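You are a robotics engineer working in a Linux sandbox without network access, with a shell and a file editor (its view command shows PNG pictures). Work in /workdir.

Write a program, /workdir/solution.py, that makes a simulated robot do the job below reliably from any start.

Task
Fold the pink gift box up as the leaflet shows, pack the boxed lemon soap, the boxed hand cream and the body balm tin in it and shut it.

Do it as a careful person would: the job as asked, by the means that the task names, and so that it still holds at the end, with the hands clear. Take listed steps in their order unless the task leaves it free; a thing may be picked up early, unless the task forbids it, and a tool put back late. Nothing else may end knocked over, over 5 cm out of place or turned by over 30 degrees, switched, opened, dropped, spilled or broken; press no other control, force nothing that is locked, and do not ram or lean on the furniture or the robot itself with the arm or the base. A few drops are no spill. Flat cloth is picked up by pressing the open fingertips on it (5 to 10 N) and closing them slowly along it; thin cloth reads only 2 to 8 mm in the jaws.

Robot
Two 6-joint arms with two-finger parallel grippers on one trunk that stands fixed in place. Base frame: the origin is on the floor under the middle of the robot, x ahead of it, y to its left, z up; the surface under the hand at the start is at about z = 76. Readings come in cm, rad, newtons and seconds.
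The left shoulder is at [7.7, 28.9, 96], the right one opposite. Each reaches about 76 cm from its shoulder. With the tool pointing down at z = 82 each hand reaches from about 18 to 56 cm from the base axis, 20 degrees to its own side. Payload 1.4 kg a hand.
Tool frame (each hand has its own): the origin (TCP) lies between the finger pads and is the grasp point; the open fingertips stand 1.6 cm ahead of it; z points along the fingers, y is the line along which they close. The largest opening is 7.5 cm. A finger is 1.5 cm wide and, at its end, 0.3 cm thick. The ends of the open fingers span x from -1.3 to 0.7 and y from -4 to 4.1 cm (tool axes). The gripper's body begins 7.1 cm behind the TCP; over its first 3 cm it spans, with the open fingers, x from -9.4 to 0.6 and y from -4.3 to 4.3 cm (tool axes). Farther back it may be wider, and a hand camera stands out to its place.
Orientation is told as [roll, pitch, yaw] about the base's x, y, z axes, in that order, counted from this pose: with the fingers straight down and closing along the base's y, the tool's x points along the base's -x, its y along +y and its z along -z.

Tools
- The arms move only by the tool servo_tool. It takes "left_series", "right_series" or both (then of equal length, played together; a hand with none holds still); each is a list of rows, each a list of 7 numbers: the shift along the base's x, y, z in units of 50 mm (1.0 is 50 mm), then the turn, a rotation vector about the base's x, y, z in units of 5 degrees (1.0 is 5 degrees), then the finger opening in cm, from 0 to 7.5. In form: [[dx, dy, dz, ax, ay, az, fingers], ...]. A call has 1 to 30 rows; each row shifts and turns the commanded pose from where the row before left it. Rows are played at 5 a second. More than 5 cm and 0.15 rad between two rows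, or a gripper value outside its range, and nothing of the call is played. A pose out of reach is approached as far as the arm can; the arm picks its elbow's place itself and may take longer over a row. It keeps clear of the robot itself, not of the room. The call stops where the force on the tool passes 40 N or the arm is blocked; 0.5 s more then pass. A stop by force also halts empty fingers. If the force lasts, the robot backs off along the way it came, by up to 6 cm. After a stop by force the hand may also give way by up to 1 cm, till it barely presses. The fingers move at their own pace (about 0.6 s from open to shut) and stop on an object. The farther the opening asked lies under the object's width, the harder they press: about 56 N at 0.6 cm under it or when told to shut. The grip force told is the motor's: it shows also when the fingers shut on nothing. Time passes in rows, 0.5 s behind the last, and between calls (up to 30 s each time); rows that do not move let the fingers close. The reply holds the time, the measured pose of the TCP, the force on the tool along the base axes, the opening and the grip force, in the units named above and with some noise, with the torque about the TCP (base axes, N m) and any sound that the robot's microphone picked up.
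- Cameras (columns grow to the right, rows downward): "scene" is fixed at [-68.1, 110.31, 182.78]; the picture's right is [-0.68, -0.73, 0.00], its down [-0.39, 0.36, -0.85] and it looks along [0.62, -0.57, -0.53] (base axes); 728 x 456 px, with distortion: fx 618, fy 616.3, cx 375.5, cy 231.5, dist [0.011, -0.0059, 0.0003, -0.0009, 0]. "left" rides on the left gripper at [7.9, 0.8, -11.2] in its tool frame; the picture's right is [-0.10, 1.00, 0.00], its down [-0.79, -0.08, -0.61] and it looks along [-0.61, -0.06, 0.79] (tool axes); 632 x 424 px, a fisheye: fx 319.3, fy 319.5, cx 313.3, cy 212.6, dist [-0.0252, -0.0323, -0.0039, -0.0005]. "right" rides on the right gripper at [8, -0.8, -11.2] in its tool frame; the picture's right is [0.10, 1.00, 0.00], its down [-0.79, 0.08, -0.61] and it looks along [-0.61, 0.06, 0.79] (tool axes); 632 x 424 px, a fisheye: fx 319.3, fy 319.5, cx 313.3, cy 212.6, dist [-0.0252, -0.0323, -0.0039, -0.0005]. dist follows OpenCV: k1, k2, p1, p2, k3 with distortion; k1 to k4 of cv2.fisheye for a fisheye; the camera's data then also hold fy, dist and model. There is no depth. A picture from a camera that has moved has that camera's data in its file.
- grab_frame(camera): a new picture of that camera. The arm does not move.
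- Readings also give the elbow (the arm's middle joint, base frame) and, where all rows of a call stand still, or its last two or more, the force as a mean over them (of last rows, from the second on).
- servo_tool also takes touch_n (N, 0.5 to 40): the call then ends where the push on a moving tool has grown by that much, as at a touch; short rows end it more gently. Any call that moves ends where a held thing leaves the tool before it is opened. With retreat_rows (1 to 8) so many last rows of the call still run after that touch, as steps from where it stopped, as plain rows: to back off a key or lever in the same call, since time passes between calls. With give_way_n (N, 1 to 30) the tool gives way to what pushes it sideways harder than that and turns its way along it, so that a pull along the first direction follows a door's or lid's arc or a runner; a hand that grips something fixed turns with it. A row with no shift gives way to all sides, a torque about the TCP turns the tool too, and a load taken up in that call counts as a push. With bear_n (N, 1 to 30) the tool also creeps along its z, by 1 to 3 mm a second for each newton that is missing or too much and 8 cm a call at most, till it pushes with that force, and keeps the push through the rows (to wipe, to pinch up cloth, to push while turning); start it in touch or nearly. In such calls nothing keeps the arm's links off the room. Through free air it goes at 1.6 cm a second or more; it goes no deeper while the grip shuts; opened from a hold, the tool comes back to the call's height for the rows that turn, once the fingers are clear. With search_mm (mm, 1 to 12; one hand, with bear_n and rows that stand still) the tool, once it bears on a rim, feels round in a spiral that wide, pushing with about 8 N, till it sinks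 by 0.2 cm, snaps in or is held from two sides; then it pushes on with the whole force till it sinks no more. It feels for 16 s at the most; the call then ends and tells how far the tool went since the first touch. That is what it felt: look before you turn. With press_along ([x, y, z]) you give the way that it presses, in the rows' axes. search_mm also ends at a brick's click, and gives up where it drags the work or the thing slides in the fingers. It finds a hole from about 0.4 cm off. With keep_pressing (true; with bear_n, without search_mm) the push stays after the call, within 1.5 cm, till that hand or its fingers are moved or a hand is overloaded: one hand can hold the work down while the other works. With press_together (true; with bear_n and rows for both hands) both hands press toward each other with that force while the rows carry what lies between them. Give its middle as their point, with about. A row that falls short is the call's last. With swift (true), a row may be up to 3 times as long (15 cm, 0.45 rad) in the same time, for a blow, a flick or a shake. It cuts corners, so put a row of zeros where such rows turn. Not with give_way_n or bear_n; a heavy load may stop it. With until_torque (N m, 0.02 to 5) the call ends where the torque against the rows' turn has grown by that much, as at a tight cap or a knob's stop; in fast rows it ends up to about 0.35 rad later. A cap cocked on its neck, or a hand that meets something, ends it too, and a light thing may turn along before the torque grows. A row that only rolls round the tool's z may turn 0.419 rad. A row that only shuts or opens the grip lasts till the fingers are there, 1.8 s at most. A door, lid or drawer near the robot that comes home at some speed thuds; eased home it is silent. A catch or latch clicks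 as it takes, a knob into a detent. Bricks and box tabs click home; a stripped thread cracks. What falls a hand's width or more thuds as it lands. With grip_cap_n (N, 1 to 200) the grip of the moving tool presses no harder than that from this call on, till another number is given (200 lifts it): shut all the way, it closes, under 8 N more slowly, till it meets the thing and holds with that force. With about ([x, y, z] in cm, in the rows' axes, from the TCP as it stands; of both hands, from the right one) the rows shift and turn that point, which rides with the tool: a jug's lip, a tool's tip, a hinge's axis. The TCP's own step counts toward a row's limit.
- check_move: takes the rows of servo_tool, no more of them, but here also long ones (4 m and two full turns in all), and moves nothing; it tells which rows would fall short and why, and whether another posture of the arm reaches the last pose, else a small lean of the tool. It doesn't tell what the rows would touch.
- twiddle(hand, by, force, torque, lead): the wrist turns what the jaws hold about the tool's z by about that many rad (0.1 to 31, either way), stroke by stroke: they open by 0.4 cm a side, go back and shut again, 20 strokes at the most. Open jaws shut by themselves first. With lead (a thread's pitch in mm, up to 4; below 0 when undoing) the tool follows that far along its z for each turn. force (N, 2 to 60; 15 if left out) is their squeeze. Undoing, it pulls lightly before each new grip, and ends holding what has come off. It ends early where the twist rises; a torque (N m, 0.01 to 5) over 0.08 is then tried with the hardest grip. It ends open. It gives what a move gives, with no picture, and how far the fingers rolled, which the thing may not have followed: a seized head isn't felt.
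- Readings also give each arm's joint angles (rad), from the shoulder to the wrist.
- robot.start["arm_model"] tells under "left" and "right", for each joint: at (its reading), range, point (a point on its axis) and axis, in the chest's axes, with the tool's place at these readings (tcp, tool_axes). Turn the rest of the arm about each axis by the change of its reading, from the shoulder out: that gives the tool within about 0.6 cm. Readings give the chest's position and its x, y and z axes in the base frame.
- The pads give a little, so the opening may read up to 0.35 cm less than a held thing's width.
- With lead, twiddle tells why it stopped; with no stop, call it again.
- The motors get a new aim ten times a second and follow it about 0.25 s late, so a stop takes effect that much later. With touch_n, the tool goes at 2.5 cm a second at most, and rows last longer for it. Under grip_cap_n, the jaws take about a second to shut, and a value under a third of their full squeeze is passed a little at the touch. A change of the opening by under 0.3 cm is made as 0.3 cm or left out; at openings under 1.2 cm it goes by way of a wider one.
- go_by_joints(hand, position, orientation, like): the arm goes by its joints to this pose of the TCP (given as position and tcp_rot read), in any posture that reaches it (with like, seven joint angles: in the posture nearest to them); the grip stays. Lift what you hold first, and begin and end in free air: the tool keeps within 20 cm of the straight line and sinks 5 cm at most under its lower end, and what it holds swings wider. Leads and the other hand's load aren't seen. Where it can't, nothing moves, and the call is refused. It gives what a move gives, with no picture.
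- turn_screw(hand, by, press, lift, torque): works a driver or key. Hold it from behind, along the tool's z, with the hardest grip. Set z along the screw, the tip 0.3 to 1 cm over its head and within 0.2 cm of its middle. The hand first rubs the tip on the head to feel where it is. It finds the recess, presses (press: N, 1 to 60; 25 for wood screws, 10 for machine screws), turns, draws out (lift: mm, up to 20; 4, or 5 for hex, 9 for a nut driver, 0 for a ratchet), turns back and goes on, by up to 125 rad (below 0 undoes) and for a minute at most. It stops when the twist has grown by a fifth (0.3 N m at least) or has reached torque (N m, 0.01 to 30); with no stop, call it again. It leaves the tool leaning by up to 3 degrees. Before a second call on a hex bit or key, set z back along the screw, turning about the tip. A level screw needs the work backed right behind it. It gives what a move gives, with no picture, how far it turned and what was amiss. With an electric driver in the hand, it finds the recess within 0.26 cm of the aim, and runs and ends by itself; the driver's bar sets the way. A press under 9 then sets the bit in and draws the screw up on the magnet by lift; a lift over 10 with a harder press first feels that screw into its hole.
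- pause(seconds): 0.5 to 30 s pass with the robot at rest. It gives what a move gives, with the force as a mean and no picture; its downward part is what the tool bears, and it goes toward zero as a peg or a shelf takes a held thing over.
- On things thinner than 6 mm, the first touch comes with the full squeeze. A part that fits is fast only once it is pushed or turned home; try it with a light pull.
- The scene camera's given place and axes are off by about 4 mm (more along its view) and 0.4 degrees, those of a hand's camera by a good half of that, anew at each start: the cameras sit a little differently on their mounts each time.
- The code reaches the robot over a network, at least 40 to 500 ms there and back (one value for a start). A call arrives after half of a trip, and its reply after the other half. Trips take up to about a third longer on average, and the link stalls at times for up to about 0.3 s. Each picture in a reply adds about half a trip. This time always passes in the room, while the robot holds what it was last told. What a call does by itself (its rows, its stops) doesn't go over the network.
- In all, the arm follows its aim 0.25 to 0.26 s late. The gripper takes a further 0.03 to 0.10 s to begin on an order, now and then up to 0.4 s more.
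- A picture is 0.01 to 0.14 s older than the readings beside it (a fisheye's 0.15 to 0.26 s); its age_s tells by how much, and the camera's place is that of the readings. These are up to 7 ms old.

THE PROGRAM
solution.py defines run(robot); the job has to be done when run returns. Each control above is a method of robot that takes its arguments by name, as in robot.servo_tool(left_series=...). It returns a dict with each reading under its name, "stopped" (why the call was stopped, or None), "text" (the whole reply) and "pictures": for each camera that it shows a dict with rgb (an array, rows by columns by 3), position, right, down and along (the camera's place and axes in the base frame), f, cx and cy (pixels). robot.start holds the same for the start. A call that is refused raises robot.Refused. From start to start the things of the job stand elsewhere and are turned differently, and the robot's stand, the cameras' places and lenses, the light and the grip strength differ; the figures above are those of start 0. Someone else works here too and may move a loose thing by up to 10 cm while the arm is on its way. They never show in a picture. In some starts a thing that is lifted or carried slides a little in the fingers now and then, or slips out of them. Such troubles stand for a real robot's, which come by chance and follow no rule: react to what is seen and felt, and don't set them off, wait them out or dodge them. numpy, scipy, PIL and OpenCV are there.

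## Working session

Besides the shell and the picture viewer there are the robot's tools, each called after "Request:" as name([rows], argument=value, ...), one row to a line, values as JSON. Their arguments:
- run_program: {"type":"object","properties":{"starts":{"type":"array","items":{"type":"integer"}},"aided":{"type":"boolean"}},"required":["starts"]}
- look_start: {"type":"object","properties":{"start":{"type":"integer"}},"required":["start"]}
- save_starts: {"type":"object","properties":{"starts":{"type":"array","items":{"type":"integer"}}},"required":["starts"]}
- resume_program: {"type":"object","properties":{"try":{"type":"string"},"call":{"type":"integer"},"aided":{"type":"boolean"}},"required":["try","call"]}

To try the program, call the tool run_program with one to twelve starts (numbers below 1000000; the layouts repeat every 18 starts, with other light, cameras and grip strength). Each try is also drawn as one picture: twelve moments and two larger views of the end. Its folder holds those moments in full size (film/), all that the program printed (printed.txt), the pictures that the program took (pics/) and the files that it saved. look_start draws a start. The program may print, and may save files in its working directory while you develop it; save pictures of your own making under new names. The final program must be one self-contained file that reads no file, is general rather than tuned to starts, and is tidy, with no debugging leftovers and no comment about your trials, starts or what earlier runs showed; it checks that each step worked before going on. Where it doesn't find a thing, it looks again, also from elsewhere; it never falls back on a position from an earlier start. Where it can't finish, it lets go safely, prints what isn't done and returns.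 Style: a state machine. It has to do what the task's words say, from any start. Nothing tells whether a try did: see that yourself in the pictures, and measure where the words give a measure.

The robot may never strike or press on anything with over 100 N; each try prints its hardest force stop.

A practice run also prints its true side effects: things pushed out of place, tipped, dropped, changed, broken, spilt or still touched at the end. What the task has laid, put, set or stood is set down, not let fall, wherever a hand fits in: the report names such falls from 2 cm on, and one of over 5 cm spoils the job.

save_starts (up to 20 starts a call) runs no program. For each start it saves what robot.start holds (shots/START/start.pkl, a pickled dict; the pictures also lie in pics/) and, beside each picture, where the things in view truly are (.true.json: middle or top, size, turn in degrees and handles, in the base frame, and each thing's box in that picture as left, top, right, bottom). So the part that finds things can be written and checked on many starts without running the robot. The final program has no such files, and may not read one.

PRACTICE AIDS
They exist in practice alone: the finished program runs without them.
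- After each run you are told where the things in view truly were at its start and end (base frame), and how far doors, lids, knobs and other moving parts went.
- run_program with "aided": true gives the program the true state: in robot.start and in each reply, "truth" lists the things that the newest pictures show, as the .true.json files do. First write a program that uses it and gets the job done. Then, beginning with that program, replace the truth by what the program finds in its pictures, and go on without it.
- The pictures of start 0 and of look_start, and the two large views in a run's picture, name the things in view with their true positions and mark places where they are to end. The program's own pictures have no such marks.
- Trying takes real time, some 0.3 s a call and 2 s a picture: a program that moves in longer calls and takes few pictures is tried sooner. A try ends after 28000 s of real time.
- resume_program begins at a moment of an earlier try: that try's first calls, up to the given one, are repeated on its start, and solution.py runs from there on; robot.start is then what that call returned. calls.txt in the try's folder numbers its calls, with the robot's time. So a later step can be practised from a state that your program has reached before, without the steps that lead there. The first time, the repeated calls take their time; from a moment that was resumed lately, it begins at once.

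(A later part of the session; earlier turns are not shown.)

```bash
cd /workdir; ls; wc -l src/*.py; cat src/h_job.py
```

```text
__pycache__
dev
pics
runs
shots
solution.py
src
start0
tab.py
   208 src/a_geom.py
   202 src/b_box.py
   268 src/c_vision.py
   151 src/c_world.py
   477 src/d_robot.py
   395 src/e_fold.py
   193 src/f_lid.py
   191 src/g_pack.py
   474 src/h_job.py
  2559 total


# ---------------------------------------------------------------- the job

class State(enum.Enum):
    SURVEY = 'the box and the things around it are found'
    SIDES = 'the sides are up'
    EARS = 'the ears are turned in'
    FRONT_WALL = 'the front wall is rolled over the ears and locked'
    BACK_WALL = 'the back wall is up'
    WINGS = 'the wings of the lid are turned in'
    FLAP = 'the flap of the lid is turned in'
    PACK = 'the goods are packed'
    LID = 'the lid is shut'
    RECOVER = 'the hands have let go'
    DONE = 'the hands are clear'


class GiveUp(Exception):
    """A step has been tried too often."""


SIDE_STATIONS = {FAR: (32.5, -7, 0), NEAR: (38.5, -8, 0)}
EAR_STATION, FRONT_STATION, LID_STATION = (33.5, -10.4, 0), (32.5, -10.4, 0), (33, -7, 0)
WING_STATION, WING_TILT, FLAP_STATION, SHUT_STATION = (34, -2, -36), 16, (33, -2, -3), (33, -8, 0)
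ASIDE_STATION = (32, 15, -5)
SURVEY_POSES = ((35, 6, 93, 0, 25, 0), (33, 6, 87, -80, 0, -10), (31, 4, 84, 20, -5, -25))
LEAFLET_POSES = (((27, 24, 98), 35, 15), ((24, 16, 100), 45, 30), ((24, 30, 100), 15, 30))
GOODS_POSES = ((40, 8, 92, 30), (42, 22, 92, 25), (34, 14, 100, 20), (28, 8, 95, 0))
STUDY_ANGLES = ((-60, 20, 0), (0, 25, 0), (60, 20, 0), (0, 0, 0), (-60, 40, 0), (60, 40, 0), (0, 45, 0))
# How the creases may stand when a step has been broken off.
HALF_DONE = {
    State.SIDES: [{side_name(su): a} for su in (FAR, NEAR) for a in (5, 25, 50, 85)],
    State.EARS: [{ear_name(su, sv): a} for su in (FAR, NEAR) for sv in (FRONT, BACK) for a in (0, 45, 88)],
    State.FRONT_WALL: [dict(zip(FRONT_PANELS, a)) for a in ((0, 3, 6), (18, 5, 15), (28, 12, 45), (50, 12, 72), (60, 40, 70), (90, 78, 102))],
    State.BACK_WALL: [{'back wall': a, 'lid': 0} for a in (2, 20, 40)],
    State.WINGS: [{wing_name(su): a} for su in (FAR, NEAR) for a in (0, 45, 90)],
    State.FLAP: [{'flap': a} for a in (0, 30, 55)],
    State.LID: [dict(zip(LID_PANELS, a)) for a in ((40, 0, 55), (50, 25, 60), (52, 54, 70), (85, 70, 70), (90, 90, 90))]}


def pose_distance(a, b):
    return norm((a - b) * (1, 1, 25))


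class Job:
    """The state machine. Each state does one piece of work, looks at the result and names the next state."""

    def __init__(self, robot):
        self.bot, self.tries, self.goods = Bot(robot), collections.Counter(), {}
        self.state, self.interrupted, self.moves = State.SURVEY, None, 0
        self.known, self.laid, self.packed, self.grasps = set(), set(), set(), []

    def run(self):
        work = {State.SURVEY: self.survey, State.SIDES: self.raise_sides, State.EARS: self.turn_ears,
                State.FRONT_WALL: self.fold_front, State.BACK_WALL: self.raise_back, State.WINGS: self.turn_wings,
                State.FLAP: self.turn_flap, State.PACK: self.pack, State.LID: self.shut, State.RECOVER: self.recover}
        try:
            while self.state is not State.DONE:
                try:
                    self.state = work[self.state]()
                except (Setback, self.bot.robot.Refused) as trouble:
                    print(f'Setback: {trouble}.')
                    self.count('recovering', most=25)
                    self.interrupted = self.interrupted if self.state is State.RECOVER else self.state
                    self.state = State.RECOVER
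        except GiveUp as reason:
            steps = list(State)[:-2]
            first = steps.index(self.interrupted if self.state is State.RECOVER else self.state)
            print(f'Stopped: {reason}. Not done: ' + '; '.join(step.value for step in steps[first:]) + '.')
        self.let_go()

    @property
    def box(self):
        return self.bot.box

    def count(self, *what, most):
        self.tries[what] += 1
        if self.tries[what] > most:
            raise GiveUp(' '.join(map(str, what)) + f' was tried {most} times')

    # ------------------------------------------------------------ looking around

    def look_from(self, arm, tip, R, opening, guesses=()):
        """A view from a pose in the base frame, or None if the arm has no room there."""
        if not arm.flies_to_look(tip, R, opening):
            return None
        view = self.bot.view(arm.name)
        view.fit = self.bot.look(view, *guesses)
        return view

    def survey(self):
        bot = self.bot
        self.count('finding the box', most=3)
        pictures = bot.robot.start['pictures'] if self.tries['finding the box',] == 1 else {}
        views = [bot.view(camera, pictures.get(camera)) for camera in (SCENE, *HANDS)]
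        bot.belief.reset(POSE, bot.seek(views, vec(35, 0, 0), (16, 24, rad(48))), (3, 3, .1))
        for view in views[1:]:
            bot.look(view)
        self.find_leaflet(views)
        for arm in bot.arms:
            s, y = SIDE[arm.name], np.clip(self.box.place[1] - 4, -8, 2)
            bot.other(arm).park()
            own = [self.look_from(arm, (x, y + s * side, z), hand(s * yaw, lean_u, s * lean_v), OPEN)
                   for x, side, z, yaw, lean_u, lean_v in SURVEY_POSES]
            own = [view for view in own if view]
            if not any(view.fit.sound for view in own):
                raise Setback(f'the {arm.name} camera does not find the box')
            bot.belief.measure(PART[arm.name][SEAT], *fit_seat([view.picture for view in own], arm.seat))
            views += own
        for good in GOODS:
            self.find_good(good, views)
        self.mark_strip()
        return State.SIDES

    def find_leaflet(self, views):
        for tip, yaw, lean in LEAFLET_POSES:
            view = self.look_from(self.bot.left, tip, rz(rad(yaw)) @ hand(0, lean), SHUT)
            views = views + [view] * bool(view)
            leaflet = find_leaflet(views)
            if leaflet is not None:
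                self.bot.things['leaflet'] = leaflet
                return

    def note_good(self, good, pose):
        """Note where a good has been seen; one that was not seen counts as lost, though the arms still avoid its place."""
        self.known.discard(good)
        if pose is not None:
            self.known.add(good)
            self.goods[good], self.bot.things[good.name] = pose, good.balls(pose)
        return good in self.known

    def find_good(self, good, views):
        """Find a good in these views or, failing that, in new ones from here and there."""
        bot, around = self.bot, self.goods.get(good, vec(55, -3))
        for view in views:
            view.place(bot.belief.state)
        if self.note_good(good, find_good(good, views, around, 32, TABLE + .8)):
            return True
        for (x, y, z, lean), arm in itertools.product(GOODS_POSES, bot.arms[::-1]):
            bot.other(arm).park()
            view = self.look_from(arm, (x, SIDE[arm.name] * y - 4, z), hand(0, lean), SHUT)
            if view and self.note_good(good, find_good(good, [view], around, 45, TABLE + .8)):
                return True
        return False

    def mark_strip(self):
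        """The goods lie in a row on a wooden strip, with tall things behind it."""
        places = np.array([pose[:3] * (U + V) for pose in self.goods.values()])
        if len(places) > 1:
            along = np.linalg.svd(places - places.mean(0))[2][0]
            axes = np.array([np.cross(along, UP) * np.sign(along[1]), along, UP])
            middle, length = places.mean(0) + TABLE * UP, np.arange(-19, 19.1, 2)
            self.bot.things['strip'] = balls(grid((-3, 0, 3), length, [.5]) @ axes + middle, .6)
            behind = np.vstack([grid([6.5], length, np.arange(1, 9, 2)), grid([9], length, np.arange(9, 17, 2))])
            self.bot.things['behind'] = balls(behind @ axes + middle, .8)

    def look_at_box(self, guesses):
        """Look the box over from several sides until two views agree with what is believed, then look at what is in doubt."""
        bot, agreed = self.bot, 0
        for pose, arm in itertools.product(OVERVIEWS, bot.arms):
            if agreed < 2:
                bot.other(arm).park()
                view = self.look_from(arm, *arm.overview(*pose), SHUT, guesses)
                agreed += bool(view and view.fit.sound)
        if not agreed:
            views = [bot.view(camera) for camera in (SCENE, *HANDS)]
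            bot.belief.reset(POSE, bot.seek(views, vec(35, -5, 0), (18, 26, rad(60))), (3, 3, .1))
            raise Setback('the box is not seen')
        for arm in bot.arms:
            if bot.doubted:
                bot.other(arm).park()
                bot.doubted = None if arm.looks_at(bot.doubted, guesses) else bot.doubted
        bot.doubted = None

    # ------------------------------------------------------------ placing the box

    def clearance(self, pose, tilt=0., nudge=0.):
        """The gap between the box at some pose and the things around it, if the strip with the goods gave way by a nudge."""
        card = Box(np.r_[pose, rad(tilt), self.box.state[4:]]).surface(rims=True)
        things = np.vstack([TRUNK, *(b + vec(nudge * (name not in ('leaflet', 'behind')), 0, 0, 0) for name, b in self.bot.things.items())])
        things = things[norm(things[:, :2] - pose[:2], axis=1) < 38]
        return (cdist(card, things[:, :3]) - things[:, 3]).min()

    def station(self, wanted, routines, leeway=2.5, tilt=0.):
        """A pose near the wanted one with room for some routines, or at least for the first; None if the box may stay."""
        here, standing = self.box.state[POSE], self.standing_sides()
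        wanted, enough = vec(*wanted[:2], rad(wanted[2]) if standing else here[2]), .2 - .3 * self.moves

        def roomy(pose, slack, count=None):
            return self.bot.can(lambda bot: [routine(bot) for routine in routines[:count]], pose, slack)

        if self.moves > 4 or pose_distance(here, wanted) < leeway + self.moves and roomy(here, enough):
            return None
        offsets = grid(np.arange(-6, 6.1), np.arange(-10, 10.1, 2), rad([0, -5, 5, -10, 10]) if standing else [0])
        poses = wanted + sorted(offsets, key=lambda offset: pose_distance(offset, 0))
        for count, slack, nudge in ((None, .9, 0), (None, .4, 0), (1, .9, 0), (1, .4, 0), (1, .4, 1.5), (1, .4, 2.5), (1, 0, 3.2)):
            nudge *= bool(standing)
            if count and roomy(here, min(slack - .1, enough), count):
                return None
            on_the_way = min(slack, self.clearance(here, tilt, nudge) - .3)
            for pose in itertools.islice((pose for pose in poses if self.clearance(pose, tilt, nudge) > slack), 100):
                if roomy(pose, slack, count) and all(self.clearance(p, tilt, nudge) > on_the_way for p in np.linspace(here, pose, 5)[1:-1]):
                    off = pose_distance(here, pose)
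                    return None if off < .7 or off < leeway + self.moves and roomy(here, enough, count) else pose
        if roomy(here, -.5, 1):
            return None
        raise GiveUp('there is no place at which the arms have room')

    def standing_sides(self):
        return [su for su in (NEAR, FAR) if self.box[side_name(su)] > 70]

    def moved_for(self, wanted, routines, leeway=2.5):
        """Move the box if some routines need that, and tell whether it did."""
        pose, bot = self.station(wanted, routines, leeway), self.bot
        self.moves = 0 if pose is None else self.moves + 1
        if pose is None:
            return False
        self.count('moving the box', most=30)
        if bot.left.hold == 'side':
            release_side(bot.left)
        here, standing = self.box.state[POSE], self.standing_sides()
        if standing:
            holds = [(side_arm(bot, su).name, su) for su in standing] + [(side_arm(bot, -su).name, su) for su in standing]
            move, ways = carry_box, [(*hold, here + part * (pose - here)) for part in (1, .5, .25) for hold in holds]
        else:
            travel = np.r_[(pose - here)[:2], 0] / .7
            travel *= min(1, 12 / norm(travel))
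            middle = np.clip(-.3 * travel @ self.box.axes[:, 0], -4, 4)
            hands = HANDS if self.box.world(-5 * V)[1] + .2 * travel[1] > 0 else HANDS[::-1]
            move, ways = drag_blank, list(itertools.product(hands, np.linspace(middle, 7, 4), [travel]))
        possible = (way for slack in (.6, 0, -.8) for way in ways if bot.can(lambda b: move(b, *way), here, slack))
        move(bot, *next(possible, ways[0]))
        return True

    # ------------------------------------------------------------ folding

    def raise_sides(self):
        todo = [su for su in (FAR, NEAR) if self.box[side_name(su)] < 81]
        if not todo:
            return State.EARS
        su = todo[0]
        name = side_name(su)
        bends, lifts = self.tries['loosening the', name], self.tries['lifting the', name]
        loose = bends > lifts and self.box[name] > (7 if bends > lifts + 1 else 11)
        steps = [('loosening the', loosen_far_side if su == FAR else loosen_near_side),
                 ('lifting the', functools.partial(lift_side, su=su)),
                 ('creasing the', functools.partial(crease_side, su=su, extra=3 * self.tries['creasing the', name]))]
        steps = steps[2 if self.box[name] > 30 else int(loose):]
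        if not self.moved_for(SIDE_STATIONS[su], [step for _, step in steps], 4 if len(steps) == 3 else 20):
            self.count(steps[0][0], name, most=6)
            steps[0][1](self.bot)
        return State.SIDES

    def ears_to_turn(self, ends):
        return [(su, sv) for sv in ends for su in (NEAR, FAR)
                if not 83 < self.box[ear_name(su, sv)] < 98 and self.tries['turning the', ear_name(su, sv)] < 3]

    def turn_ear(self, bot, su, sv):
        angle = bot.box[ear_name(su, sv)]
        turn_ear(bot, su, sv, 151 if angle < 60 else 60 if angle > 98 else 160)

    def turn_ears(self):
        todo = self.ears_to_turn((FRONT, BACK))
        if not todo:
            return State.FRONT_WALL
        if not self.moved_for(EAR_STATION, [functools.partial(self.turn_ear, su=su, sv=sv) for su, sv in todo], 3):
            self.count('turning the', ear_name(*todo[0]), most=3)
            self.turn_ear(self.bot, *todo[0])
        return State.EARS

    def fold_front(self):
        wall, bend = self.box['front wall'], inner_bend(self.box)
        if wall > 82 and bend > 160:
            if self.tries['level_wall_top',]:
                return State.BACK_WALL
            steps = (level_wall_top,)
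        elif wall > 15 and bend > 30:
            steps = (roll_front,)
        else:
            steps = (loosen_front, prefold_front, roll_front)[int(on_inner_wall(wall, bend, INNER_WALL, 0)[2] > 1.3):]
        if not self.moved_for(FRONT_STATION, steps, 2.5 if len(steps) == 3 else 20):
            self.count(steps[0].__name__, most=5)
            steps[0](self.bot)
        return State.FRONT_WALL

    def raise_back(self):
        if self.box['back wall'] > 28:
            return State.WINGS
        ears = self.ears_to_turn([BACK])
        if ears:
            self.count('turning the', ear_name(*ears[0]), most=3)
            self.turn_ear(self.bot, *ears[0])
        elif not self.moved_for(LID_STATION, [raise_lid]):
            self.count('raising the back wall', most=4)
            raise_lid(self.bot)
        return State.BACK_WALL

    def turn_wings(self):
        todo = [su for su in (NEAR, FAR) if self.box[wing_name(su)] < 84]
        if not todo:
            return State.FLAP
        pose = self.station(WING_STATION, [lambda bot: (hold_tray(bot, bot.box.state[POSE], WING_TILT), fold_wing(bot, todo[0]))],
                            6, WING_TILT)
        if pose is not None or self.box['base'] < 5:
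            self.bot.right.park()
            hold_tray(self.bot, self.box.state[POSE] if pose is None else pose, WING_TILT)
        self.count('turning the', wing_name(todo[0]), most=4)
        fold_wing(self.bot, todo[0])
        return State.WINGS

    def turn_flap(self):
        if self.box['flap'] > 42:
            self.bot.right.park()
            if self.bot.left.hold:
                release_side(self.bot.left)
            return State.PACK
        pose = self.station(FLAP_STATION, [lambda bot: (hold_tray(bot), fold_flap(bot))], 3)
        if pose is not None or self.box['base'] > 5 or self.bot.left.hold != 'side':
            self.bot.right.park()
            hold_tray(self.bot, self.box.state[POSE] if pose is None else pose)
        self.count('turning the flap', most=4)
        fold_flap(self.bot)
        return State.FLAP

    # ------------------------------------------------------------ packing and shutting

    def pack(self):
        bot, todo = self.bot, [good for good in GOODS if good not in self.packed]
        if not todo:
            return State.LID
        good = todo[0]
        self.count('packing the', good.name, most=12)
        if not (good in self.known or self.study_good(good) or self.find_good(good, [bot.view(camera) for camera in HANDS])):
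            if self.moved_aside():
                return State.PACK
            raise Setback(f'the {good.name} is not seen')
        pose = self.goods[good]
        inside = not is_tipped(pose) and on_free_floor(self.box, good, pose)
        well_laid = good in self.laid and (at_own_spot(self.box, good, pose) or len(todo) == 1)
        settled = inside and (well_laid or self.tries['packing the', good.name] > 6)
        grasp = None if settled else plan_grasp(bot, good, pose, tried=self.grasps)
        if grasp:
            self.grasps.append(grasp)
            self.fetch(good, grasp)
        elif inside:
            self.packed.add(good)
        elif not (under_lid(self.box, good, pose) and self.moved_aside()):
            self.shift_good(good, pose)
        return State.PACK

    def moved_aside(self):
        """Move the box, whose raised lid may cover a good, and tell whether it did. Goods in it are then looked for anew."""
        places = {good: self.box.local(pose[:3]) for good, pose in self.goods.items()}
        inside = {good: at for good, at in places.items() if np.abs(at[:2]).max() < SIDE_CREASE}
        self.known, self.packed = self.known - set(inside), set()
        for good in inside:
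            self.bot.things.pop(good.name, None)
        moved = self.moved_for(ASIDE_STATION, [lambda bot: carry_box(bot, LEFT, NEAR, bot.box.state[POSE])], 4)
        self.goods.update({good: self.box.world(at) for good, at in inside.items()})
        return moved

    def shift_good(self, good, pose):
        """Slide a good that no hand can take to where one can."""
        self.known.discard(good)
        if distance_from_arms(pose) > 48 and not is_tipped(pose):
            self.see_good(draw_nearer(self.bot, good, pose), good, pose, 10, TABLE + .7)
        else:
            slide_free(self.bot, good, pose)

    def fetch(self, good, grasp):
        """Hover over a good and, if it is still there, take it to its spot."""
        bot, arm, before = self.bot, grasp.arm, self.goods[good]
        bot.other(arm).park()
        arm.fly(*raised(in_box_axes(self.box, grasp.tip, grasp.R), 5)[:2], opening=min(OPEN, good.size[1] + 3))
        if not is_tipped(before):
            if not self.see_good(arm, good, before, 14, before[2]) or norm((self.goods[good] - before)[:2]) > 1.5:
                self.known.discard(good)
                return
            grasp = plan_grasp(bot, good, self.goods[good], grasp)
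        if grasp:
            self.known, self.laid = self.known - {good}, self.laid - {good}
            try:
                pack_good(bot, good, self.goods[good], grasp)
                self.laid.add(good)
            finally:
                self.goods[good] = self.box.world(arm.where())
            self.see_good(arm, good, self.goods[good], 8, TABLE + .3)

    def see_good(self, arm, good, around, radius, height):
        """Look for a good from where an arm is."""
        view = self.bot.view(arm.name)
        self.bot.look(view)
        return self.note_good(good, find_good(good, [view], around, radius, height))

    def study_good(self, good):
        """Look from three sides at where a good was lost, since it may have fallen and may lie anyhow."""
        if good not in self.goods:
            return False
        place, views = vec(*self.goods[good][:2], TABLE + 2), []
        for arm in self.bot.arms[::1 if place[1] > 0 else -1]:
            for angles in STUDY_ANGLES:
                if len(views) < 3:
                    self.bot.other(arm).park()
                    view = self.look_from(arm, place - hand(*angles) @ vec(4, 0, 12), hand(*angles), SHUT)
                    views += [view] * bool(view)
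        for view in views:
            view.place(self.bot.belief.state)
        return self.note_good(good, find_good(good, views, place, 13))

    def shut(self):
        if lid_is_down(self.box):
            self.count('checking the lid', most=6)
            return State.DONE if lid_stays_shut(self.bot) else State.LID
        for good in GOODS:
            self.bot.things.pop(good.name, None)
        if not self.moved_for(SHUT_STATION, [shut_lid], 7):
            self.count('shutting the lid', most=3)
            shut_lid(self.bot)
        return State.LID

    # ------------------------------------------------------------ letting go

    def let_go(self):
        """Set down what the hands hold, open them, and take them away from the box."""
        for arm in self.bot.arms[::-1]:
            for step in (self.put_back, self.set_down, self.open_fingers, self.draw_back, Arm.park):
                try:
                    step(arm)
                except (Setback, self.bot.robot.Refused) as trouble:
                    print(f'While letting go: {trouble}.')

    def put_back(self, arm):
        """Take a good that is still in the fingers back over the place from which it came."""
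        if len(arm.load) and arm.width > 2 and norm((arm.where() - arm.grasp.at)[:2]) > 2:
            arm.rise(CARRY_HEIGHT)
            arm.fly(vec(*arm.grasp.at[:2], CARRY_HEIGHT), arm.grasp.R, floor=CARRY_HEIGHT - 1)

    def set_down(self, arm):
        at, R = arm.pose()
        if arm.hold == 'side' and at[2] > arm.grasp.at[2] + .8:
            self.bot.belief.expect('base', 0, .2)
            arm.move(arm.grasp)
        elif len(arm.load) and arm.width > 2:
            arm.move(Goal(vec(*at[:2], arm.grasp.at[2]), R), speed=1)
        elif arm.give.any():
            arm.move(Goal(at, R))

    def open_fingers(self, arm):
        arm.load = arm.load[:0]
        if arm.width > .1 and arm.where()[2] < 25 or arm.cap < FULL_GRIP:
            arm.grip(min(OPEN, arm.width + 2))

    def draw_back(self, arm):
        """Draw the fingers back along themselves, or else straight up, until they are above the box and clear of it."""
        arm.hold = None
        for _ in range(4):
            at, R = arm.pose()
            if at[2] > 8 and arm.room(arm.links(), arm.opening, self.bot.obstacles(arm)) > 1.5:
                return
            back, fixtures = at - 3 * R[:, 2] + UP, self.bot.fixtures()
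            free = arm.gap(arm.solve(back, R)[0], arm.opening, fixtures) > 1
            arm.move(Goal(back if free else at + 3 * UP, R))

    def recover(self):
        self.let_go()
        if self.interrupted is not State.SURVEY:
            self.bot.belief.loosen(2, 6, 6)
            self.look_at_box(HALF_DONE.get(self.interrupted, ()))
        return self.interrupted


def run(robot):
    Job(robot).run()
```

```bash
cd /workdir; cat src/c_world.py
```

```text
# ---------------------------------------------------------------- the leaflet and the goods

DRAWINGS = ((-14.8, 5.5, 3.2), (-2.3, 5.2, 3.6), (12.8, 4.6, 3.4), (-14.8, 14.5, 2), (-4.7, 14.3, 2), (6, 14, 2.2),
            (15.8, 14, 2.3), (-14.8, 23.2, 1.8), (-5, 23.2, 1.8), (5.3, 23.2, 1.8), (15.3, 23.6, 2))


def on_easel(spots):
    """Points of the leaflet (across, up its slope) from the middle of its easel."""
    return np.c_[.48 * spots[:, 1] - 9.65, -spots[:, 0], .88 * spots[:, 1]]


def find_leaflet(views):
    """Balls that cover the leaflet and the foot of its easel, found by its pink drawings; None if it is not seen."""
    spots = grid(np.arange(-20, 20.1, 1), np.arange(1, 28, 1.14))
    outside = np.min([norm(spots - (a, b), axis=1) - r for a, b, r in DRAWINGS], axis=0)
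    weights = (outside < 0) / (outside < 0).sum() - (outside > 2) / (outside > 2).sum()
    pose, score = search(views, on_easel(spots), weights, vec(44, 50, 0), (18, 22, rad(30)))
    if score < .4:
        return None
    points = np.vstack([on_easel(grid(np.linspace(-21, 21, 22), np.linspace(0, 30, 16))),
                        grid(np.linspace(-9.6, 9.6, 11), [-21], [0])])
    return balls(points @ rz(pose[2]).T + vec(*pose[:2], TABLE), .8)


class Good(NamedTuple):
    """A thing to pack: its size, the hues and least saturation of its coloured part, and where that part begins."""
    name: str
    size: tuple
    hues: tuple
    saturation: float
    coloured_from: float = 0.

    @property
    def round(self):
        return self.size[0] == self.size[1]

    def placed(self, points, pose):
        """Its points for a pose: x, y and z of its foot as if it lay flat, its turn, and then any pitch and roll."""
        half = self.size[2] / 2 * UP
        return (points - half) @ attitude(pose).T + half + pose[:3]

    def outline(self, pose, lowest=0.):
        """Points along its upper and lower rim."""
        rim = CIRCLE if self.round else grid((-1, 0, 1), (-1, 0, 1), [0])
        return self.placed(np.vstack([rim * self.size / 2 + z * UP for z in (lowest, self.size[2])]), pose)

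    def balls(self, pose):
        across = (np.linspace(-s / 2 + 1, s / 2 - 1, int(s / 1.2)) for s in self.size[:2])
        points = grid(*across, [self.size[2] - 1])
        return balls(self.placed(points[norm(points[:, :2], axis=1) < (1.8 if self.round else 9)], pose), 1.1)


def attitude(pose):
    return rz(pose[3]) @ ry(pose[4]) @ rx(pose[5]) if is_tipped(pose) else rz(pose[3])


def is_tipped(pose):
    return len(pose) > 4


CREAM = Good('hand cream', (11.5, 3, 2.6), (85, 170), .17)
SOAP = Good('lemon soap', (7.5, 4.8, 2.6), (37, 62), .45)
TIN = Good('body balm tin', (5.2, 5.2, 2.4), (195, 235), .28, 1.4)
GOODS = (CREAM, TIN, SOAP)
CIRCLE = np.array([polar(U, V, a) for a in range(0, 360, 10)])
COMPASS = CIRCLE[:, :2]
MOST_MISFIT = .37


class Patch(NamedTuple):
    """A patch of colour in a view: how far it reaches in each direction in which its end is seen."""
    view: View
    middle: np.ndarray
    directions: np.ndarray
    reach: np.ndarray


def patches(view, good):
    """The patches of a good's colour, each without and with the paler pixels that a glare may have made."""
    hue, saturation, value = np.moveaxis(cv2.cvtColor(cv2.GaussianBlur(view.rgb, (0, 0), .7), cv2.COLOR_RGB2HSV), 2, 0)
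    hued = (hue > good.hues[0]) & (hue < good.hues[1]) & (value > 22)
    plain, pale = hued & (saturation > good.saturation), hued & (value > 120) & (saturation > good.saturation / 5)
    found = []
    for mask in (plain, plain | pale):
        mask = cv2.morphologyEx(mask.astype(np.uint8), cv2.MORPH_OPEN, np.ones((2, 2), np.uint8), anchor=(0, 0))
        labels = cv2.connectedComponents(cv2.morphologyEx(mask, cv2.MORPH_CLOSE, np.ones((7, 7), np.uint8)))[1]
        for label in np.flatnonzero(np.bincount(labels[plain & (labels > 0)]) >= 45):
            pixels = np.argwhere(labels == label)[:, ::-1]
            along = pixels @ COMPASS.T
            seen = read(view.clear, pixels[along.argmax(0)] + 2 * COMPASS, 0) > 0
            found.append(Patch(view, pixels.mean(0), COMPASS[seen], along.max(0)[seen] + .5))
    return [patch for patch in found if len(patch.reach) >= 16]


def misfits(pose, good, seen):
    """How far (cm) a good at some pose reaches beyond these patches, in each of their directions."""
    points = good.outline(pose, good.coloured_from)
    return np.concatenate([((p.view.project(points) @ p.directions.T).max(0) - p.reach)
                           * norm(pose[:3] - p.view.position) / p.view.picture['f'] for p in seen])


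def best_fit(good, seen, starts, height, pull):
    """The pose that fills the patches best, with its foot within some heights, and its misfit."""
    limits = np.outer((-1, 1), (np.inf,) * 4 + (1.7,) * (len(starts[0]) - 4))
    limits[:, 2] = height
    fits = [least_squares(lambda pose: np.r_[misfits(pose, good, seen), pull * (pose[2] - start[2])], start,
                          bounds=limits, loss='soft_l1', f_scale=.3, max_nfev=20) for start in starts]
    pose = min(fits, key=lambda fit: fit.cost).x
    return pose, np.sqrt(np.mean(misfits(pose, good, seen) ** 2))


def fit_good(good, seen, start, height):
    """Fit a good that lies flat, with its foot at about some height."""
    starts = [vec(*start[:2], height, a) for a in rad([0] if good.round else [0, 60, 120])]
    return best_fit(good, seen, starts, (height - .8, height + .5), 2)


def fit_fallen(good, seen, start):
    """Fit a good that may lie anyhow; if it is about level, the pose is that of a flat one."""
    on_table = fit_good(good, seen, start, TABLE + .3)
    if on_table[1] < MOST_MISFIT:
        return on_table
    angles = rad(grid((0, 60, 120), (-35, 0, 35, 85), (0, 70)))
    pose, misfit = best_fit(good, seen, [vec(*start[:2], TABLE + 1.5, *a) for a in angles], (TABLE - .4, TABLE + 6), 0)
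    if good is CREAM:
        pose[5] = wrap(4 * pose[5]) / 4
    level = abs(pose[4]) < .15 and abs(pose[5]) < (1 if good is CREAM else .2)
    return (pose[:4] if level else pose), misfit


def find_good(good, views, around, radius, height=None):
    """The pose of a good near some place, or None; unless the height at which it lies is known, that takes two views."""
    def spot(patch):
        return patch.view.floor_point(patch.middle, (height or TABLE + 1) + .8 * good.size[2])

    def fit(seen, start):
        return fit_good(good, seen, start, height) if height else fit_fallen(good, seen, start)

    seen = [patch for view in views for patch in patches(view, good) if norm(spot(patch)[:2] - around[:2]) < radius]
    fits = [(*fit([patch], spot(patch)), patch) for patch in seen]
    fits = [(pose, misfit, patch) for pose, misfit, patch in fits if misfit < MOST_MISFIT]
    if not fits:
        return None
    best = min(fits, key=lambda fit: fit[1] + .01 * norm(fit[0][:2] - around[:2]) + .005 * norm(fit[0][:3] - fit[2].view.position))[0]
    same = {patch.view: patch for pose, _, patch in sorted(fits, key=lambda fit: -fit[1])
            if norm(pose[:2] - best[:2]) < (3 if height else 5) and patch.view.locate}
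    if len(same) > 1:
        return fit(list(same.values()), best)[0]
    return best if height else None
```

```bash
cd /workdir; cat src/g_pack.py; cat dev/off.py; cat dev/sub.py; cat dev/build.sh; cat dev/mockall.sh
```

```text
# ---------------------------------------------------------------- packing

GRASP_HEIGHT, CARRY_HEIGHT = .7, 8.
SPOTS = {CREAM: ((5, 0, 90),), TIN: tuple((-2.8, 3.5, a) for a in range(0, 180, 30)), SOAP: ((-2.5, -3.8, 0), (-3.3, -3.2, 90))}
OTHER_SPOTS = tuple(itertools.product(np.arange(-4.5, 5, 1.5), np.arange(-5, 5, 1.5), (0, 90)))
TABLE_SPOTS = tuple(itertools.product((14, 16, 18), range(-24, 25, 4), range(0, 180, 30)))
FREE_FLOOR = np.array([(-7.6, -8), (7.6, 6.9)])


class Grasp(NamedTuple):
    """How an arm is to take a good (base frame) and where it is to set it down (the box's axes)."""
    arm: Arm
    tip: np.ndarray
    R: np.ndarray
    spot: Goal

    def resembles(self, arm, tip, R):
        return arm is self.arm and norm(tip - self.tip) < 2.5 and norm(rotvec(R @ self.R.T)) < .45


def grasp_axes(azimuth, across, along):
    """A hand that closes across some direction, tipped across and along that direction (degrees)."""
    return rz(rad(azimuth)) @ rx(rad(across)) @ ry(rad(along)) @ DOWN


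def on_free_floor(box, good, pose):
    """Whether a good lies in the box where neither the wings nor the flap will meet it."""
    points = box.local(good.outline(pose))
    return (points[:, :2] > FREE_FLOOR[0]).all() and (points[:, :2] < FREE_FLOOR[1]).all() and points[:, 2].max() < 4.4


def under_lid(box, good, pose):
    u, v, _ = box.local(good.outline(pose)).T
    return not is_tipped(pose) and ((np.abs(u) < 12) & (-31 < v) & (v < -9)).any()


def at_own_spot(box, good, pose):
    return any(norm(box.local(pose[:3])[:2] - (u, v)) < 2 and (good.round or abs(np.sin(pose[3] - box.state[2] - rad(angle))) < .3)
               for u, v, angle in SPOTS[good])


def distance_from_arms(pose):
    return min(norm(pose[:2] - SHOULDER[h]) for h in HANDS)


def things_around(bot, good):
    card = bot.box.surface(rims=True)
    return np.vstack([balls(card[card[:, 2] > TABLE + .6], .14), TRUNK,
                      *(b for name, b in bot.things.items() if name not in (good.name, 'strip'))])


def find_spot(bot, arm, good, along, things, spots):
    """The roomiest of these spots at which a hand that is tipped so far can set the good down, or None."""
    box, others = bot.box, np.vstack([b for name, b in bot.things.items() if name != good.name] + [TRUNK])
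    card, found = box.surface(), []
    for u, v, angle in spots:
        pose = np.r_[box.world(vec(u, v, .3)), box.state[2] + rad(angle)]
        body, at = good.balls(pose)[:, :3], vec(u, v, .3 + GRASP_HEIGHT)
        handy = norm(pose[:2] - SHOULDER[arm.name]) < 48 and cdist(body, card).min() > 3.5
        if (handy or on_free_floor(box, good, pose)) and cdist(body, others[:, :3]).min() > 2.9:
            for R in (grasp_axes(angle + flip, 0, along) for flip in (0, 180)):
                postures, margins = zip(*(arm.solve(at + rise * UP, R) for rise in (0, 3, 7)))
                if min(margins) > .13:
                    gap = min(arm.gap(q, good.size[1] + 1, things) for q in postures)
                    found.append((min(gap, 1.3) + .1 * min(*margins, .5), Goal(at, R)))
    room, spot = max(found, key=lambda entry: entry[0], default=(0, None))
    return spot if room > .45 else None


def behind_leaflet(arm, tip, R):
    """Whether the leaflet would bar the way of a hand that draws back from some pose."""
    back = tip + 5 * UP + 4 * unit(np.r_[SHOULDER[arm.name] - tip[:2], 0])
    return 'leaflet' in arm.bot.things and arm.gap(arm.reach(back, R)[0], OPEN, arm.bot.things['leaflet']) < .3


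def plan_grasp(bot, good, pose, like=None, tried=()):
    """The most upright way to take a good and put it in the box or, from far off, nearer by; None if there is none.

    It is to be like one earlier grasp, if that is given, and unlike those that have been tried twice in vain.
    """
    arms, least_margin, least_gap = ([like.arm], .05, 0) if like else (bot.arms, .08, .3)
    things, tip, opening = things_around(bot, good), good.placed(GRASP_HEIGHT * UP, pose), min(OPEN, good.size[1] + 2)
    azimuths = range(0, 360, 15 if good.round else 180)
    most = 0 if good.round else deg(np.arctan(1.6 / good.size[1]))
    choices = ([(SPOTS[good], 0)] + [(OTHER_SPOTS, 50)] * int(not on_free_floor(bot.box, good, pose))
               + [(TABLE_SPOTS, 7)] * int(distance_from_arms(pose) > 51))
    ways = [way for way in itertools.product(range(-24, 25, 3), range(-40, 41, 5), choices) if abs(way[0]) <= most]
    spot_for = functools.lru_cache(None)(lambda arm, along, spots: find_spot(bot, arm, good, along, things, spots))
    for across, along, (spots, _) in sorted(ways, key=lambda way: abs(way[0]) + .3 * abs(way[1]) + way[2][1]):
        found = []
        for arm, azimuth in itertools.product(arms, azimuths):
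            R = attitude(pose) @ grasp_axes(azimuth, across, along)
            postures, margins = zip(*(arm.reach(tip + rise * UP, R) for rise in (0, 5)))
            if (min(margins) > least_margin and (not like or like.resembles(arm, tip, R))
                    and sum(grasp.resembles(arm, tip, R) for grasp in tried) < 2
                    and R[2, 2] < -.68 and abs(R[2, 1]) < rad(most + 10)
                    and (hand_corners(opening)[8:] @ R.T + tip)[:, 2].min() > TABLE + 1.5
                    and min(arm.gap(q, opening, things) for q in postures) > least_gap
                    and (like or not behind_leaflet(arm, tip, R)) and spot_for(arm, along, spots)):
                found.append((min(margins), Grasp(arm, tip, R, spot_for(arm, along, spots))))
        if found:
            return max(found, key=lambda entry: entry[0])[1]
    return None


def in_box_axes(box, tip, R):
    return Goal(box.local(tip), box.axes.T @ R)


def raised(goal, height):
    return goal._replace(at=goal.at + height * UP)


def pack_good(bot, good, pose, grasp):
    """Take a good from where the hand hovers over it, and set it down in the box."""
    arm, width, spot = grasp.arm, good.size[1], grasp.spot
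    goal = in_box_axes(bot.box, grasp.tip, grasp.R)

    def check_hold():
        if abs(arm.width - width) > .8:
            raise Setback(f'the {good.name} is not in the fingers')

    del bot.things[good.name]
    arm.follow(raised(goal, 2.5), speed=2, repeats=1)
    arm.follow(goal, speed=1.5, tolerance=.3, repeats=2)
    arm.grip(SHUT, 25, rows=6)
    check_hold()
    arm.load, arm.grasp = (good.outline(pose) - grasp.tip) @ grasp.R, goal
    arm.move(raised(goal, 2.5), speed=1)
    check_hold()
    places = ([raised(goal, 6).at] if is_tipped(pose) else
              [vec(*goal.at[:2] - 3 * unit(way[:2]), max(CARRY_HEIGHT, goal.at[2] + 3)) for way in (goal.at, U + V, V, U - V)])
    arm.move(Goal(max(places, key=lambda at: min(.3, arm.gap(arm.solve(at, goal.R)[0], width, bot.fixtures()))), goal.R), speed=2)
    check_hold()
    arm.fly(vec(*spot.at[:2], CARRY_HEIGHT), spot.R, floor=CARRY_HEIGHT - 1)
    check_hold()
    before = bot.box.place
    arm.glance()
    if norm(bot.box.place - before) > 1:
        arm.fly(vec(*spot.at[:2], CARRY_HEIGHT), spot.R, floor=CARRY_HEIGHT - 1)
    arm.follow(raised(spot, 6), raised(spot, 3), speed=2, repeats=1)
    arm.follow(spot, speed=1, repeats=1)
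    check_hold()
    arm.load = arm.load[:0]
    arm.grip(width + 1, rows=3)
    arm.move(raised(spot, 7), speed=2.5)


def stroke(bot, good, start, end, force=0.):
    """Take the shut fingertips of the hand that has room for it from one place to another (base frame), pressing down."""
    things = things_around(bot, good)
    for lean, yaw, arm in itertools.product(range(10, 56, 5), (90, -90, 0), bot.arms[::1 if start[1] > 0 else -1]):
        away = start[:2] - SHOULDER[arm.name]
        R = rz(np.arctan2(away[1], away[0])) @ hand(yaw, lean)
        postures, margins = zip(*(arm.reach(p, R) for p in (start + 4 * UP, start, end)))
        if min(margins) > .08 and min(arm.gap(q, SHUT, things) for q in postures) > 0:
            start, end = (in_box_axes(bot.box, p, R) for p in (start, end))
            goals = [Goal(at, start.R, -force * UP) for at in np.linspace(start.at, end.at, 4)]
            bot.other(arm).park()
            arm.fly(*raised(start, 4)[:2], opening=SHUT)
            arm.follow(raised(start, 2.5), start, repeats=2)
            if force:
                arm.move(*goals, speed=.5)
            else:
                arm.follow(*goals[1:], repeats=1)
            arm.move(Goal(end.at + .2 * (start.at - end.at) + UP, end.R), raised(end, 7))
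            return arm
    raise Setback(f'no hand gets at the {good.name}')


def draw_nearer(bot, good, pose):
    """Hook a fingertip behind one end of a good and draw that end toward the robot."""
    toward = unit(np.r_[SHOULDER[LEFT if pose[1] > 0 else RIGHT] - pose[:2], 0])
    along = polar(U, V, deg(pose[3]))
    along *= np.sign(along @ toward) * (not good.round)
    behind = unit(-toward + (toward @ along) * along)
    start = pose[:3] + along * (good.size[0] / 2 - 1.2) + behind * (good.size[1] / 2 + 1.5) + UP
    return stroke(bot, good, start, start - behind * (1.5 + .5 * good.size[0]))


def slide_free(bot, good, pose):
    """Press on a good that leans, stands on edge or lies close to something, and draw it to where it can lie free."""
    axes, things, body = attitude(pose), things_around(bot, good), good.balls(pose)[:, :3]
    middle = pose[:3] + good.size[2] / 2 * UP
    downhill = unit(axes[:, 0 if good is CREAM else 2] * (U + V))
    travels = (5 * downhill, -5 * downhill) if is_tipped(pose) else 2.5 * CIRCLE
    travel = max(travels, key=lambda way: (cdist(body + way, things[:, :3]) - things[:, 3]).min())
    top = middle + (np.array(good.size) / 2 / (np.abs(axes[2]) + 1e-6)).min() * UP
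    return stroke(bot, good, top, vec(*(top + travel)[:2], TABLE + good.size[2] + .3 if is_tipped(pose) else top[2]), 5)
"""offline replay of logged looks"""
import glob,os,json
exec(''.join(open(f).read() for f in sorted(glob.glob('/workdir/src/*.py'))+['/workdir/dev/shim.py']))
Bot.look,Bot.view=_look,_view
Fit.shows=_shows; Job.note_good=_note; find_leaflet=_leaf
def tile(ims,cols,path='/tmp/a.png',scale=1):
    ims=[cv2.resize(i,None,fx=scale,fy=scale,interpolation=cv2.INTER_AREA if scale<1 else cv2.INTER_CUBIC) for i in ims]
    h=max(i.shape[0] for i in ims); w=max(i.shape[1] for i in ims); rows=-(-len(ims)//cols); o=np.zeros((rows*h,cols*w,3),np.uint8)
    for k,i in enumerate(ims): o[k//cols*h:k//cols*h+i.shape[0],k%cols*w:k%cols*w+i.shape[1]]=i
    cv2.imwrite(path,o[...,::-1])
def folder(n,s=None): return sorted(glob.glob(f'/workdir/runs/{n:03d}_start{"*" if s is None else s}'))[0]
def looks(n,s=None):
    d=folder(n,s); L=pickle.load(open(d+'/looks.pkl','rb')); files=sorted(glob.glob(d+'/pics/*.png'),key=lambda f:int(os.path.basename(f).split('_')[0])); J={}
    for f in files:
        j=json.load(open(f[:-4]+'.json')); J[f]=j
    for e in L:
        c=[f for f in files if f.endswith(e['camera']+'.png') and np.allclose(J[f]['position'],e['pic']['position'],atol=.011) and abs(J[f].get('age_s',0)-e['pic'].get('age_s',0))<1e-3]
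        e['file']=c[0] if c else None
    return [e for e in L if e['file']]
def revive(e):
    job=undump(e['state'],None); pic=dict(e['pic'],rgb=cv2.imread(e['file'])[...,::-1].copy()); b=copy.deepcopy(job.bot.belief)
    v=job.bot.view(e['camera'],pic); job.bot.belief=b; v.place(b.state); e['T']=loads(e['state'])['T']; return job,v
def truth_box(T,default=None,fresh=None):
    st=np.zeros(BOX_SIZE) if default is None else default.state.copy()
    for n,t in T.items():
        if 'now' in t and n in BLANK.names: st[crease_index(n)]=rad(t['now'])
    st[:3]=*T['']['centre'][:2],wrap(rad(T['']['yaw']-180)); x0=st[:3].copy()
    P=[(BLANK.names.index(n or 'base'),t['centre']) for n,t in T.items() if n in ('','front wall','wall top','back wall','lid','near side','far side') and (fresh is None or n in fresh or n=='')]
    def f(x):
        st[:3]=x; st[3]=rad(T['']['tilt']); R,t=Box(st).frames()
        return np.concatenate([(R[i]@np.r_[(lambda o:(o.min(0)+o.max(0))/2)(BLANK.panels[BLANK.names[i]][3]),0]+t[i]-c)[:2] for i,c in P]+[[(x[2]-x0[2])*3]])
    f(least_squares(f,x0).x); return Box(st)
def draw(v,belief,text=''):
    v.place(belief.state); im=v.picture['rgb'].copy(); im[v.clear==0]//=2; E=Edges(v,belief.box)
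    if len(E.point):
        sh,f=find_edges(v,E.pixel,E.normal,np.full(len(E.point),3.),E.strip,E.lined)
        for p,f,g,l in zip(E.pixel,f,f&(abs(sh)<1.5),E.lined): cv2.circle(im,(int(p[0]*8),int(p[1]*8)),12,(0,255,255*int(l)) if g else (255,255,0) if f else (255,0,0),-1,cv2.LINE_AA,3)
    cv2.putText(im,text,(5,20),0,.6,(255,255,0),2); return im
def sub(f,a,b,n=1):
    f='/workdir/src/'+f if '/' not in f else f
    s=open(f).read(); assert s.count(a)==n,(f,a,s.count(a)); open(f,'w').write(s.replace(a,b))
def between(f,a,b,new):
    f='/workdir/src/'+f if '/' not in f else f
    s=open(f).read(); i=s.index(a); j=s.index(b,i) if b else len(s); open(f,'w').write(s[:i]+new+s[j:])
#!/bin/bash
# build.sh [STOP=STATE] [RUN_startN:CALL ...] [files.py ...] : solution = src + shim + files
cd /workdir/dev; B=""; S=""; F=""
for a in "$@"; do case $a in STOP=*) S="STOP = '${a#STOP=}'";; *:*) B="$B b'$(base64 -w0 ../runs/${a%:*}/m${a#*:}.pkl)',";; *) F="$F $a";; esac; done
cat ../src/*.py shim.py $F > ../solution.py; echo "$S" >> ../solution.py; [ -n "$B" ] && echo "BLOB = [$B]" >> ../solution.py; python3 -m py_compile ../solution.py && echo built
#!/bin/bash
cd /workdir/dev; echo ${@:-$(seq 0 17)} | tr ' ' '\n' | xargs -P 2 -n 1 python3 mock2.py
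```

```bash
cd /workdir; grep -nE "TEXT|Setback|Stopped|END|good|soap|tin|cream" runs/112_start232/log.txt | tail -60; cat runs/112_start232/printed.txt | tail -30
```

```text
2:  good hand cream [ 57.5  -6.6  76.9 -84.8] [57.4, -6.9, 78.3] -85.0 0
3:> pack_good hand cream [57.5 -6.6 76.9 -1.5] @455 t876
4:DROPPED [('boxed hand cream', [37.8, -1.9, 77.6], 87.0, 0)]
5:Setback: dev drop.
13:  good hand cream [38.  -2.  76.1 86.7] [37.8, -1.9, 77.6] 87.0 0
15:  good hand cream [37.9 -1.7 76.  86.9] [37.8, -1.9, 77.6] 87.0 0
16:> pack_good hand cream [37.9 -1.7 76.   1.5] @488 t955
20:  good hand cream [38.6 -2.6 76.1 84.8] [38.6, -2.5, 77.6] 85.0 0
22:  good body balm tin [ 58.3 -19.7  76.9   0.3] [58.0, -19.3, 78.2] -87.0 0
23:> pack_good body balm tin [ 58.3 -19.7  76.9   0. ] @506 t979
24:DROPPED [('body balm tin', [33.2, -7.9, 77.5], -83.0, 0)]
25:Setback: dev drop.
33:  good body balm tin [33.4 -8.1 76.2  2.3] [33.2, -7.9, 77.5] -83.0 0
34:> slide_free body balm tin [33.4 -8.1 76.2  0. ] @539 t1048
39:  good body balm tin [33.2 -8.1 76.2 11.1] [33.2, -7.8, 77.5] -83.0 0
40:> slide_free body balm tin [33.2 -8.1 76.2  0.2] @553 t1078
45:  good body balm tin [33.  -7.6 76.2  1.4] [32.8, -7.3, 77.5] -83.0 0
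47:  good body balm tin [32.8 -7.3 76.1 -3.9] [32.8, -7.3, 77.5] -83.0 0
48:> pack_good body balm tin [32.8 -7.3 76.1 -0.1] @571 t1119
52:  good body balm tin [30.4  2.3 76.2 -4.5] [30.7, 2.1, 77.5] -8.0 0
54:  good lemon soap [56.4  7.4 76.9 94.3] [56.6, 7.1, 78.3] -85.0 0
55:> pack_good lemon soap [56.4  7.4 76.9  1.6] @590 t1155
59:  good lemon soap [ 47.4 -27.3  76.   86.5] [47.6, -27.5, 77.3] -94.0 0
61:  good lemon soap [ 47.5 -27.5  76.   86.9] [47.6, -27.5, 77.3] -94.0 0
62:> pack_good lemon soap [ 47.5 -27.5  76.    1.5] @611 t1187
63:DROPPED [('boxed lemon soap', [29.9, -4.4, 77.6], -94.0, 0)]
64:Setback: dev drop.
72:  good lemon soap [ 30.5  -4.5  75.6  68.3  31.4 -30.6] [29.9, -4.4, 77.6] -94.0 0
73:> pack_good lemon soap [30.5 -4.5 75.6  1.2  0.5 -0.5] @644 t1262
74:  TEXT 648 stopped in row 3 (left hand): the force on the tool passed its limit at 42  [7.5, 0.0] [2. 1.]
75:Setback: stopped in row 3 (left hand): the force on the tool passed its limit at 42 N (the readings are from after the stop); the commanded pose is now the measured one.
77:  TEXT 653 resync left [ 0.1 -0.1  1.2] [ 0.  -0.1  0.2]
84:  good lemon soap [ 31.5  -7.   75.6  67.5  33.2 -30.8] [30.9, -6.9, 77.6] -94.0 0
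85:> pack_good lemon soap [31.5 -7.  75.6  1.2  0.6 -0.5] @668 t1314
87:  TEXT 672 stopped in row 3 (left hand): the force on the tool passed its limit at 44  [7.47, 0.0] [1. 1.]
88:Setback: stopped in row 3 (left hand): the force on the tool passed its limit at 44 N (the readings are from after the stop); the commanded pose is now the measured one.
96:  good lemon soap [ 31.7  -7.2  75.6  68.7  32.2 -30.1] [31.1, -7.2, 77.6] -94.0 0
97:> pack_good lemon soap [31.7 -7.2 75.6  1.2  0.6 -0.5] @694 t1369
99:  TEXT 698 stopped in row 3 (left hand): the force on the tool passed its limit at 45  [7.5, 0.0] [2. 1.]
100:Setback: stopped in row 3 (left hand): the force on the tool passed its limit at 45 N (the readings are from after the stop); the commanded pose is now the measured one.
108:  good lemon soap [32.  -8.5 75.5 84.2] [31.6, -8.3, 77.6] -94.0 0
110:  good lemon soap [31.4 -8.  75.6 85.2] [31.6, -8.3, 77.6] -94.0 0
111:> pack_good lemon soap [31.4 -8.  75.6  1.5] @719 t1416
115:  good lemon soap [31.2 -8.5 76.1 86. ] [31.3, -8.6, 77.6] -94.0 0
117:END LID calls 735 sim 1435 real 409 fw90 wt86 iw93 bw35 f55? Fs89 Ffe90 Fbe84 Fw90? Ns90 Nfe90 Nbe86 Nw89
```

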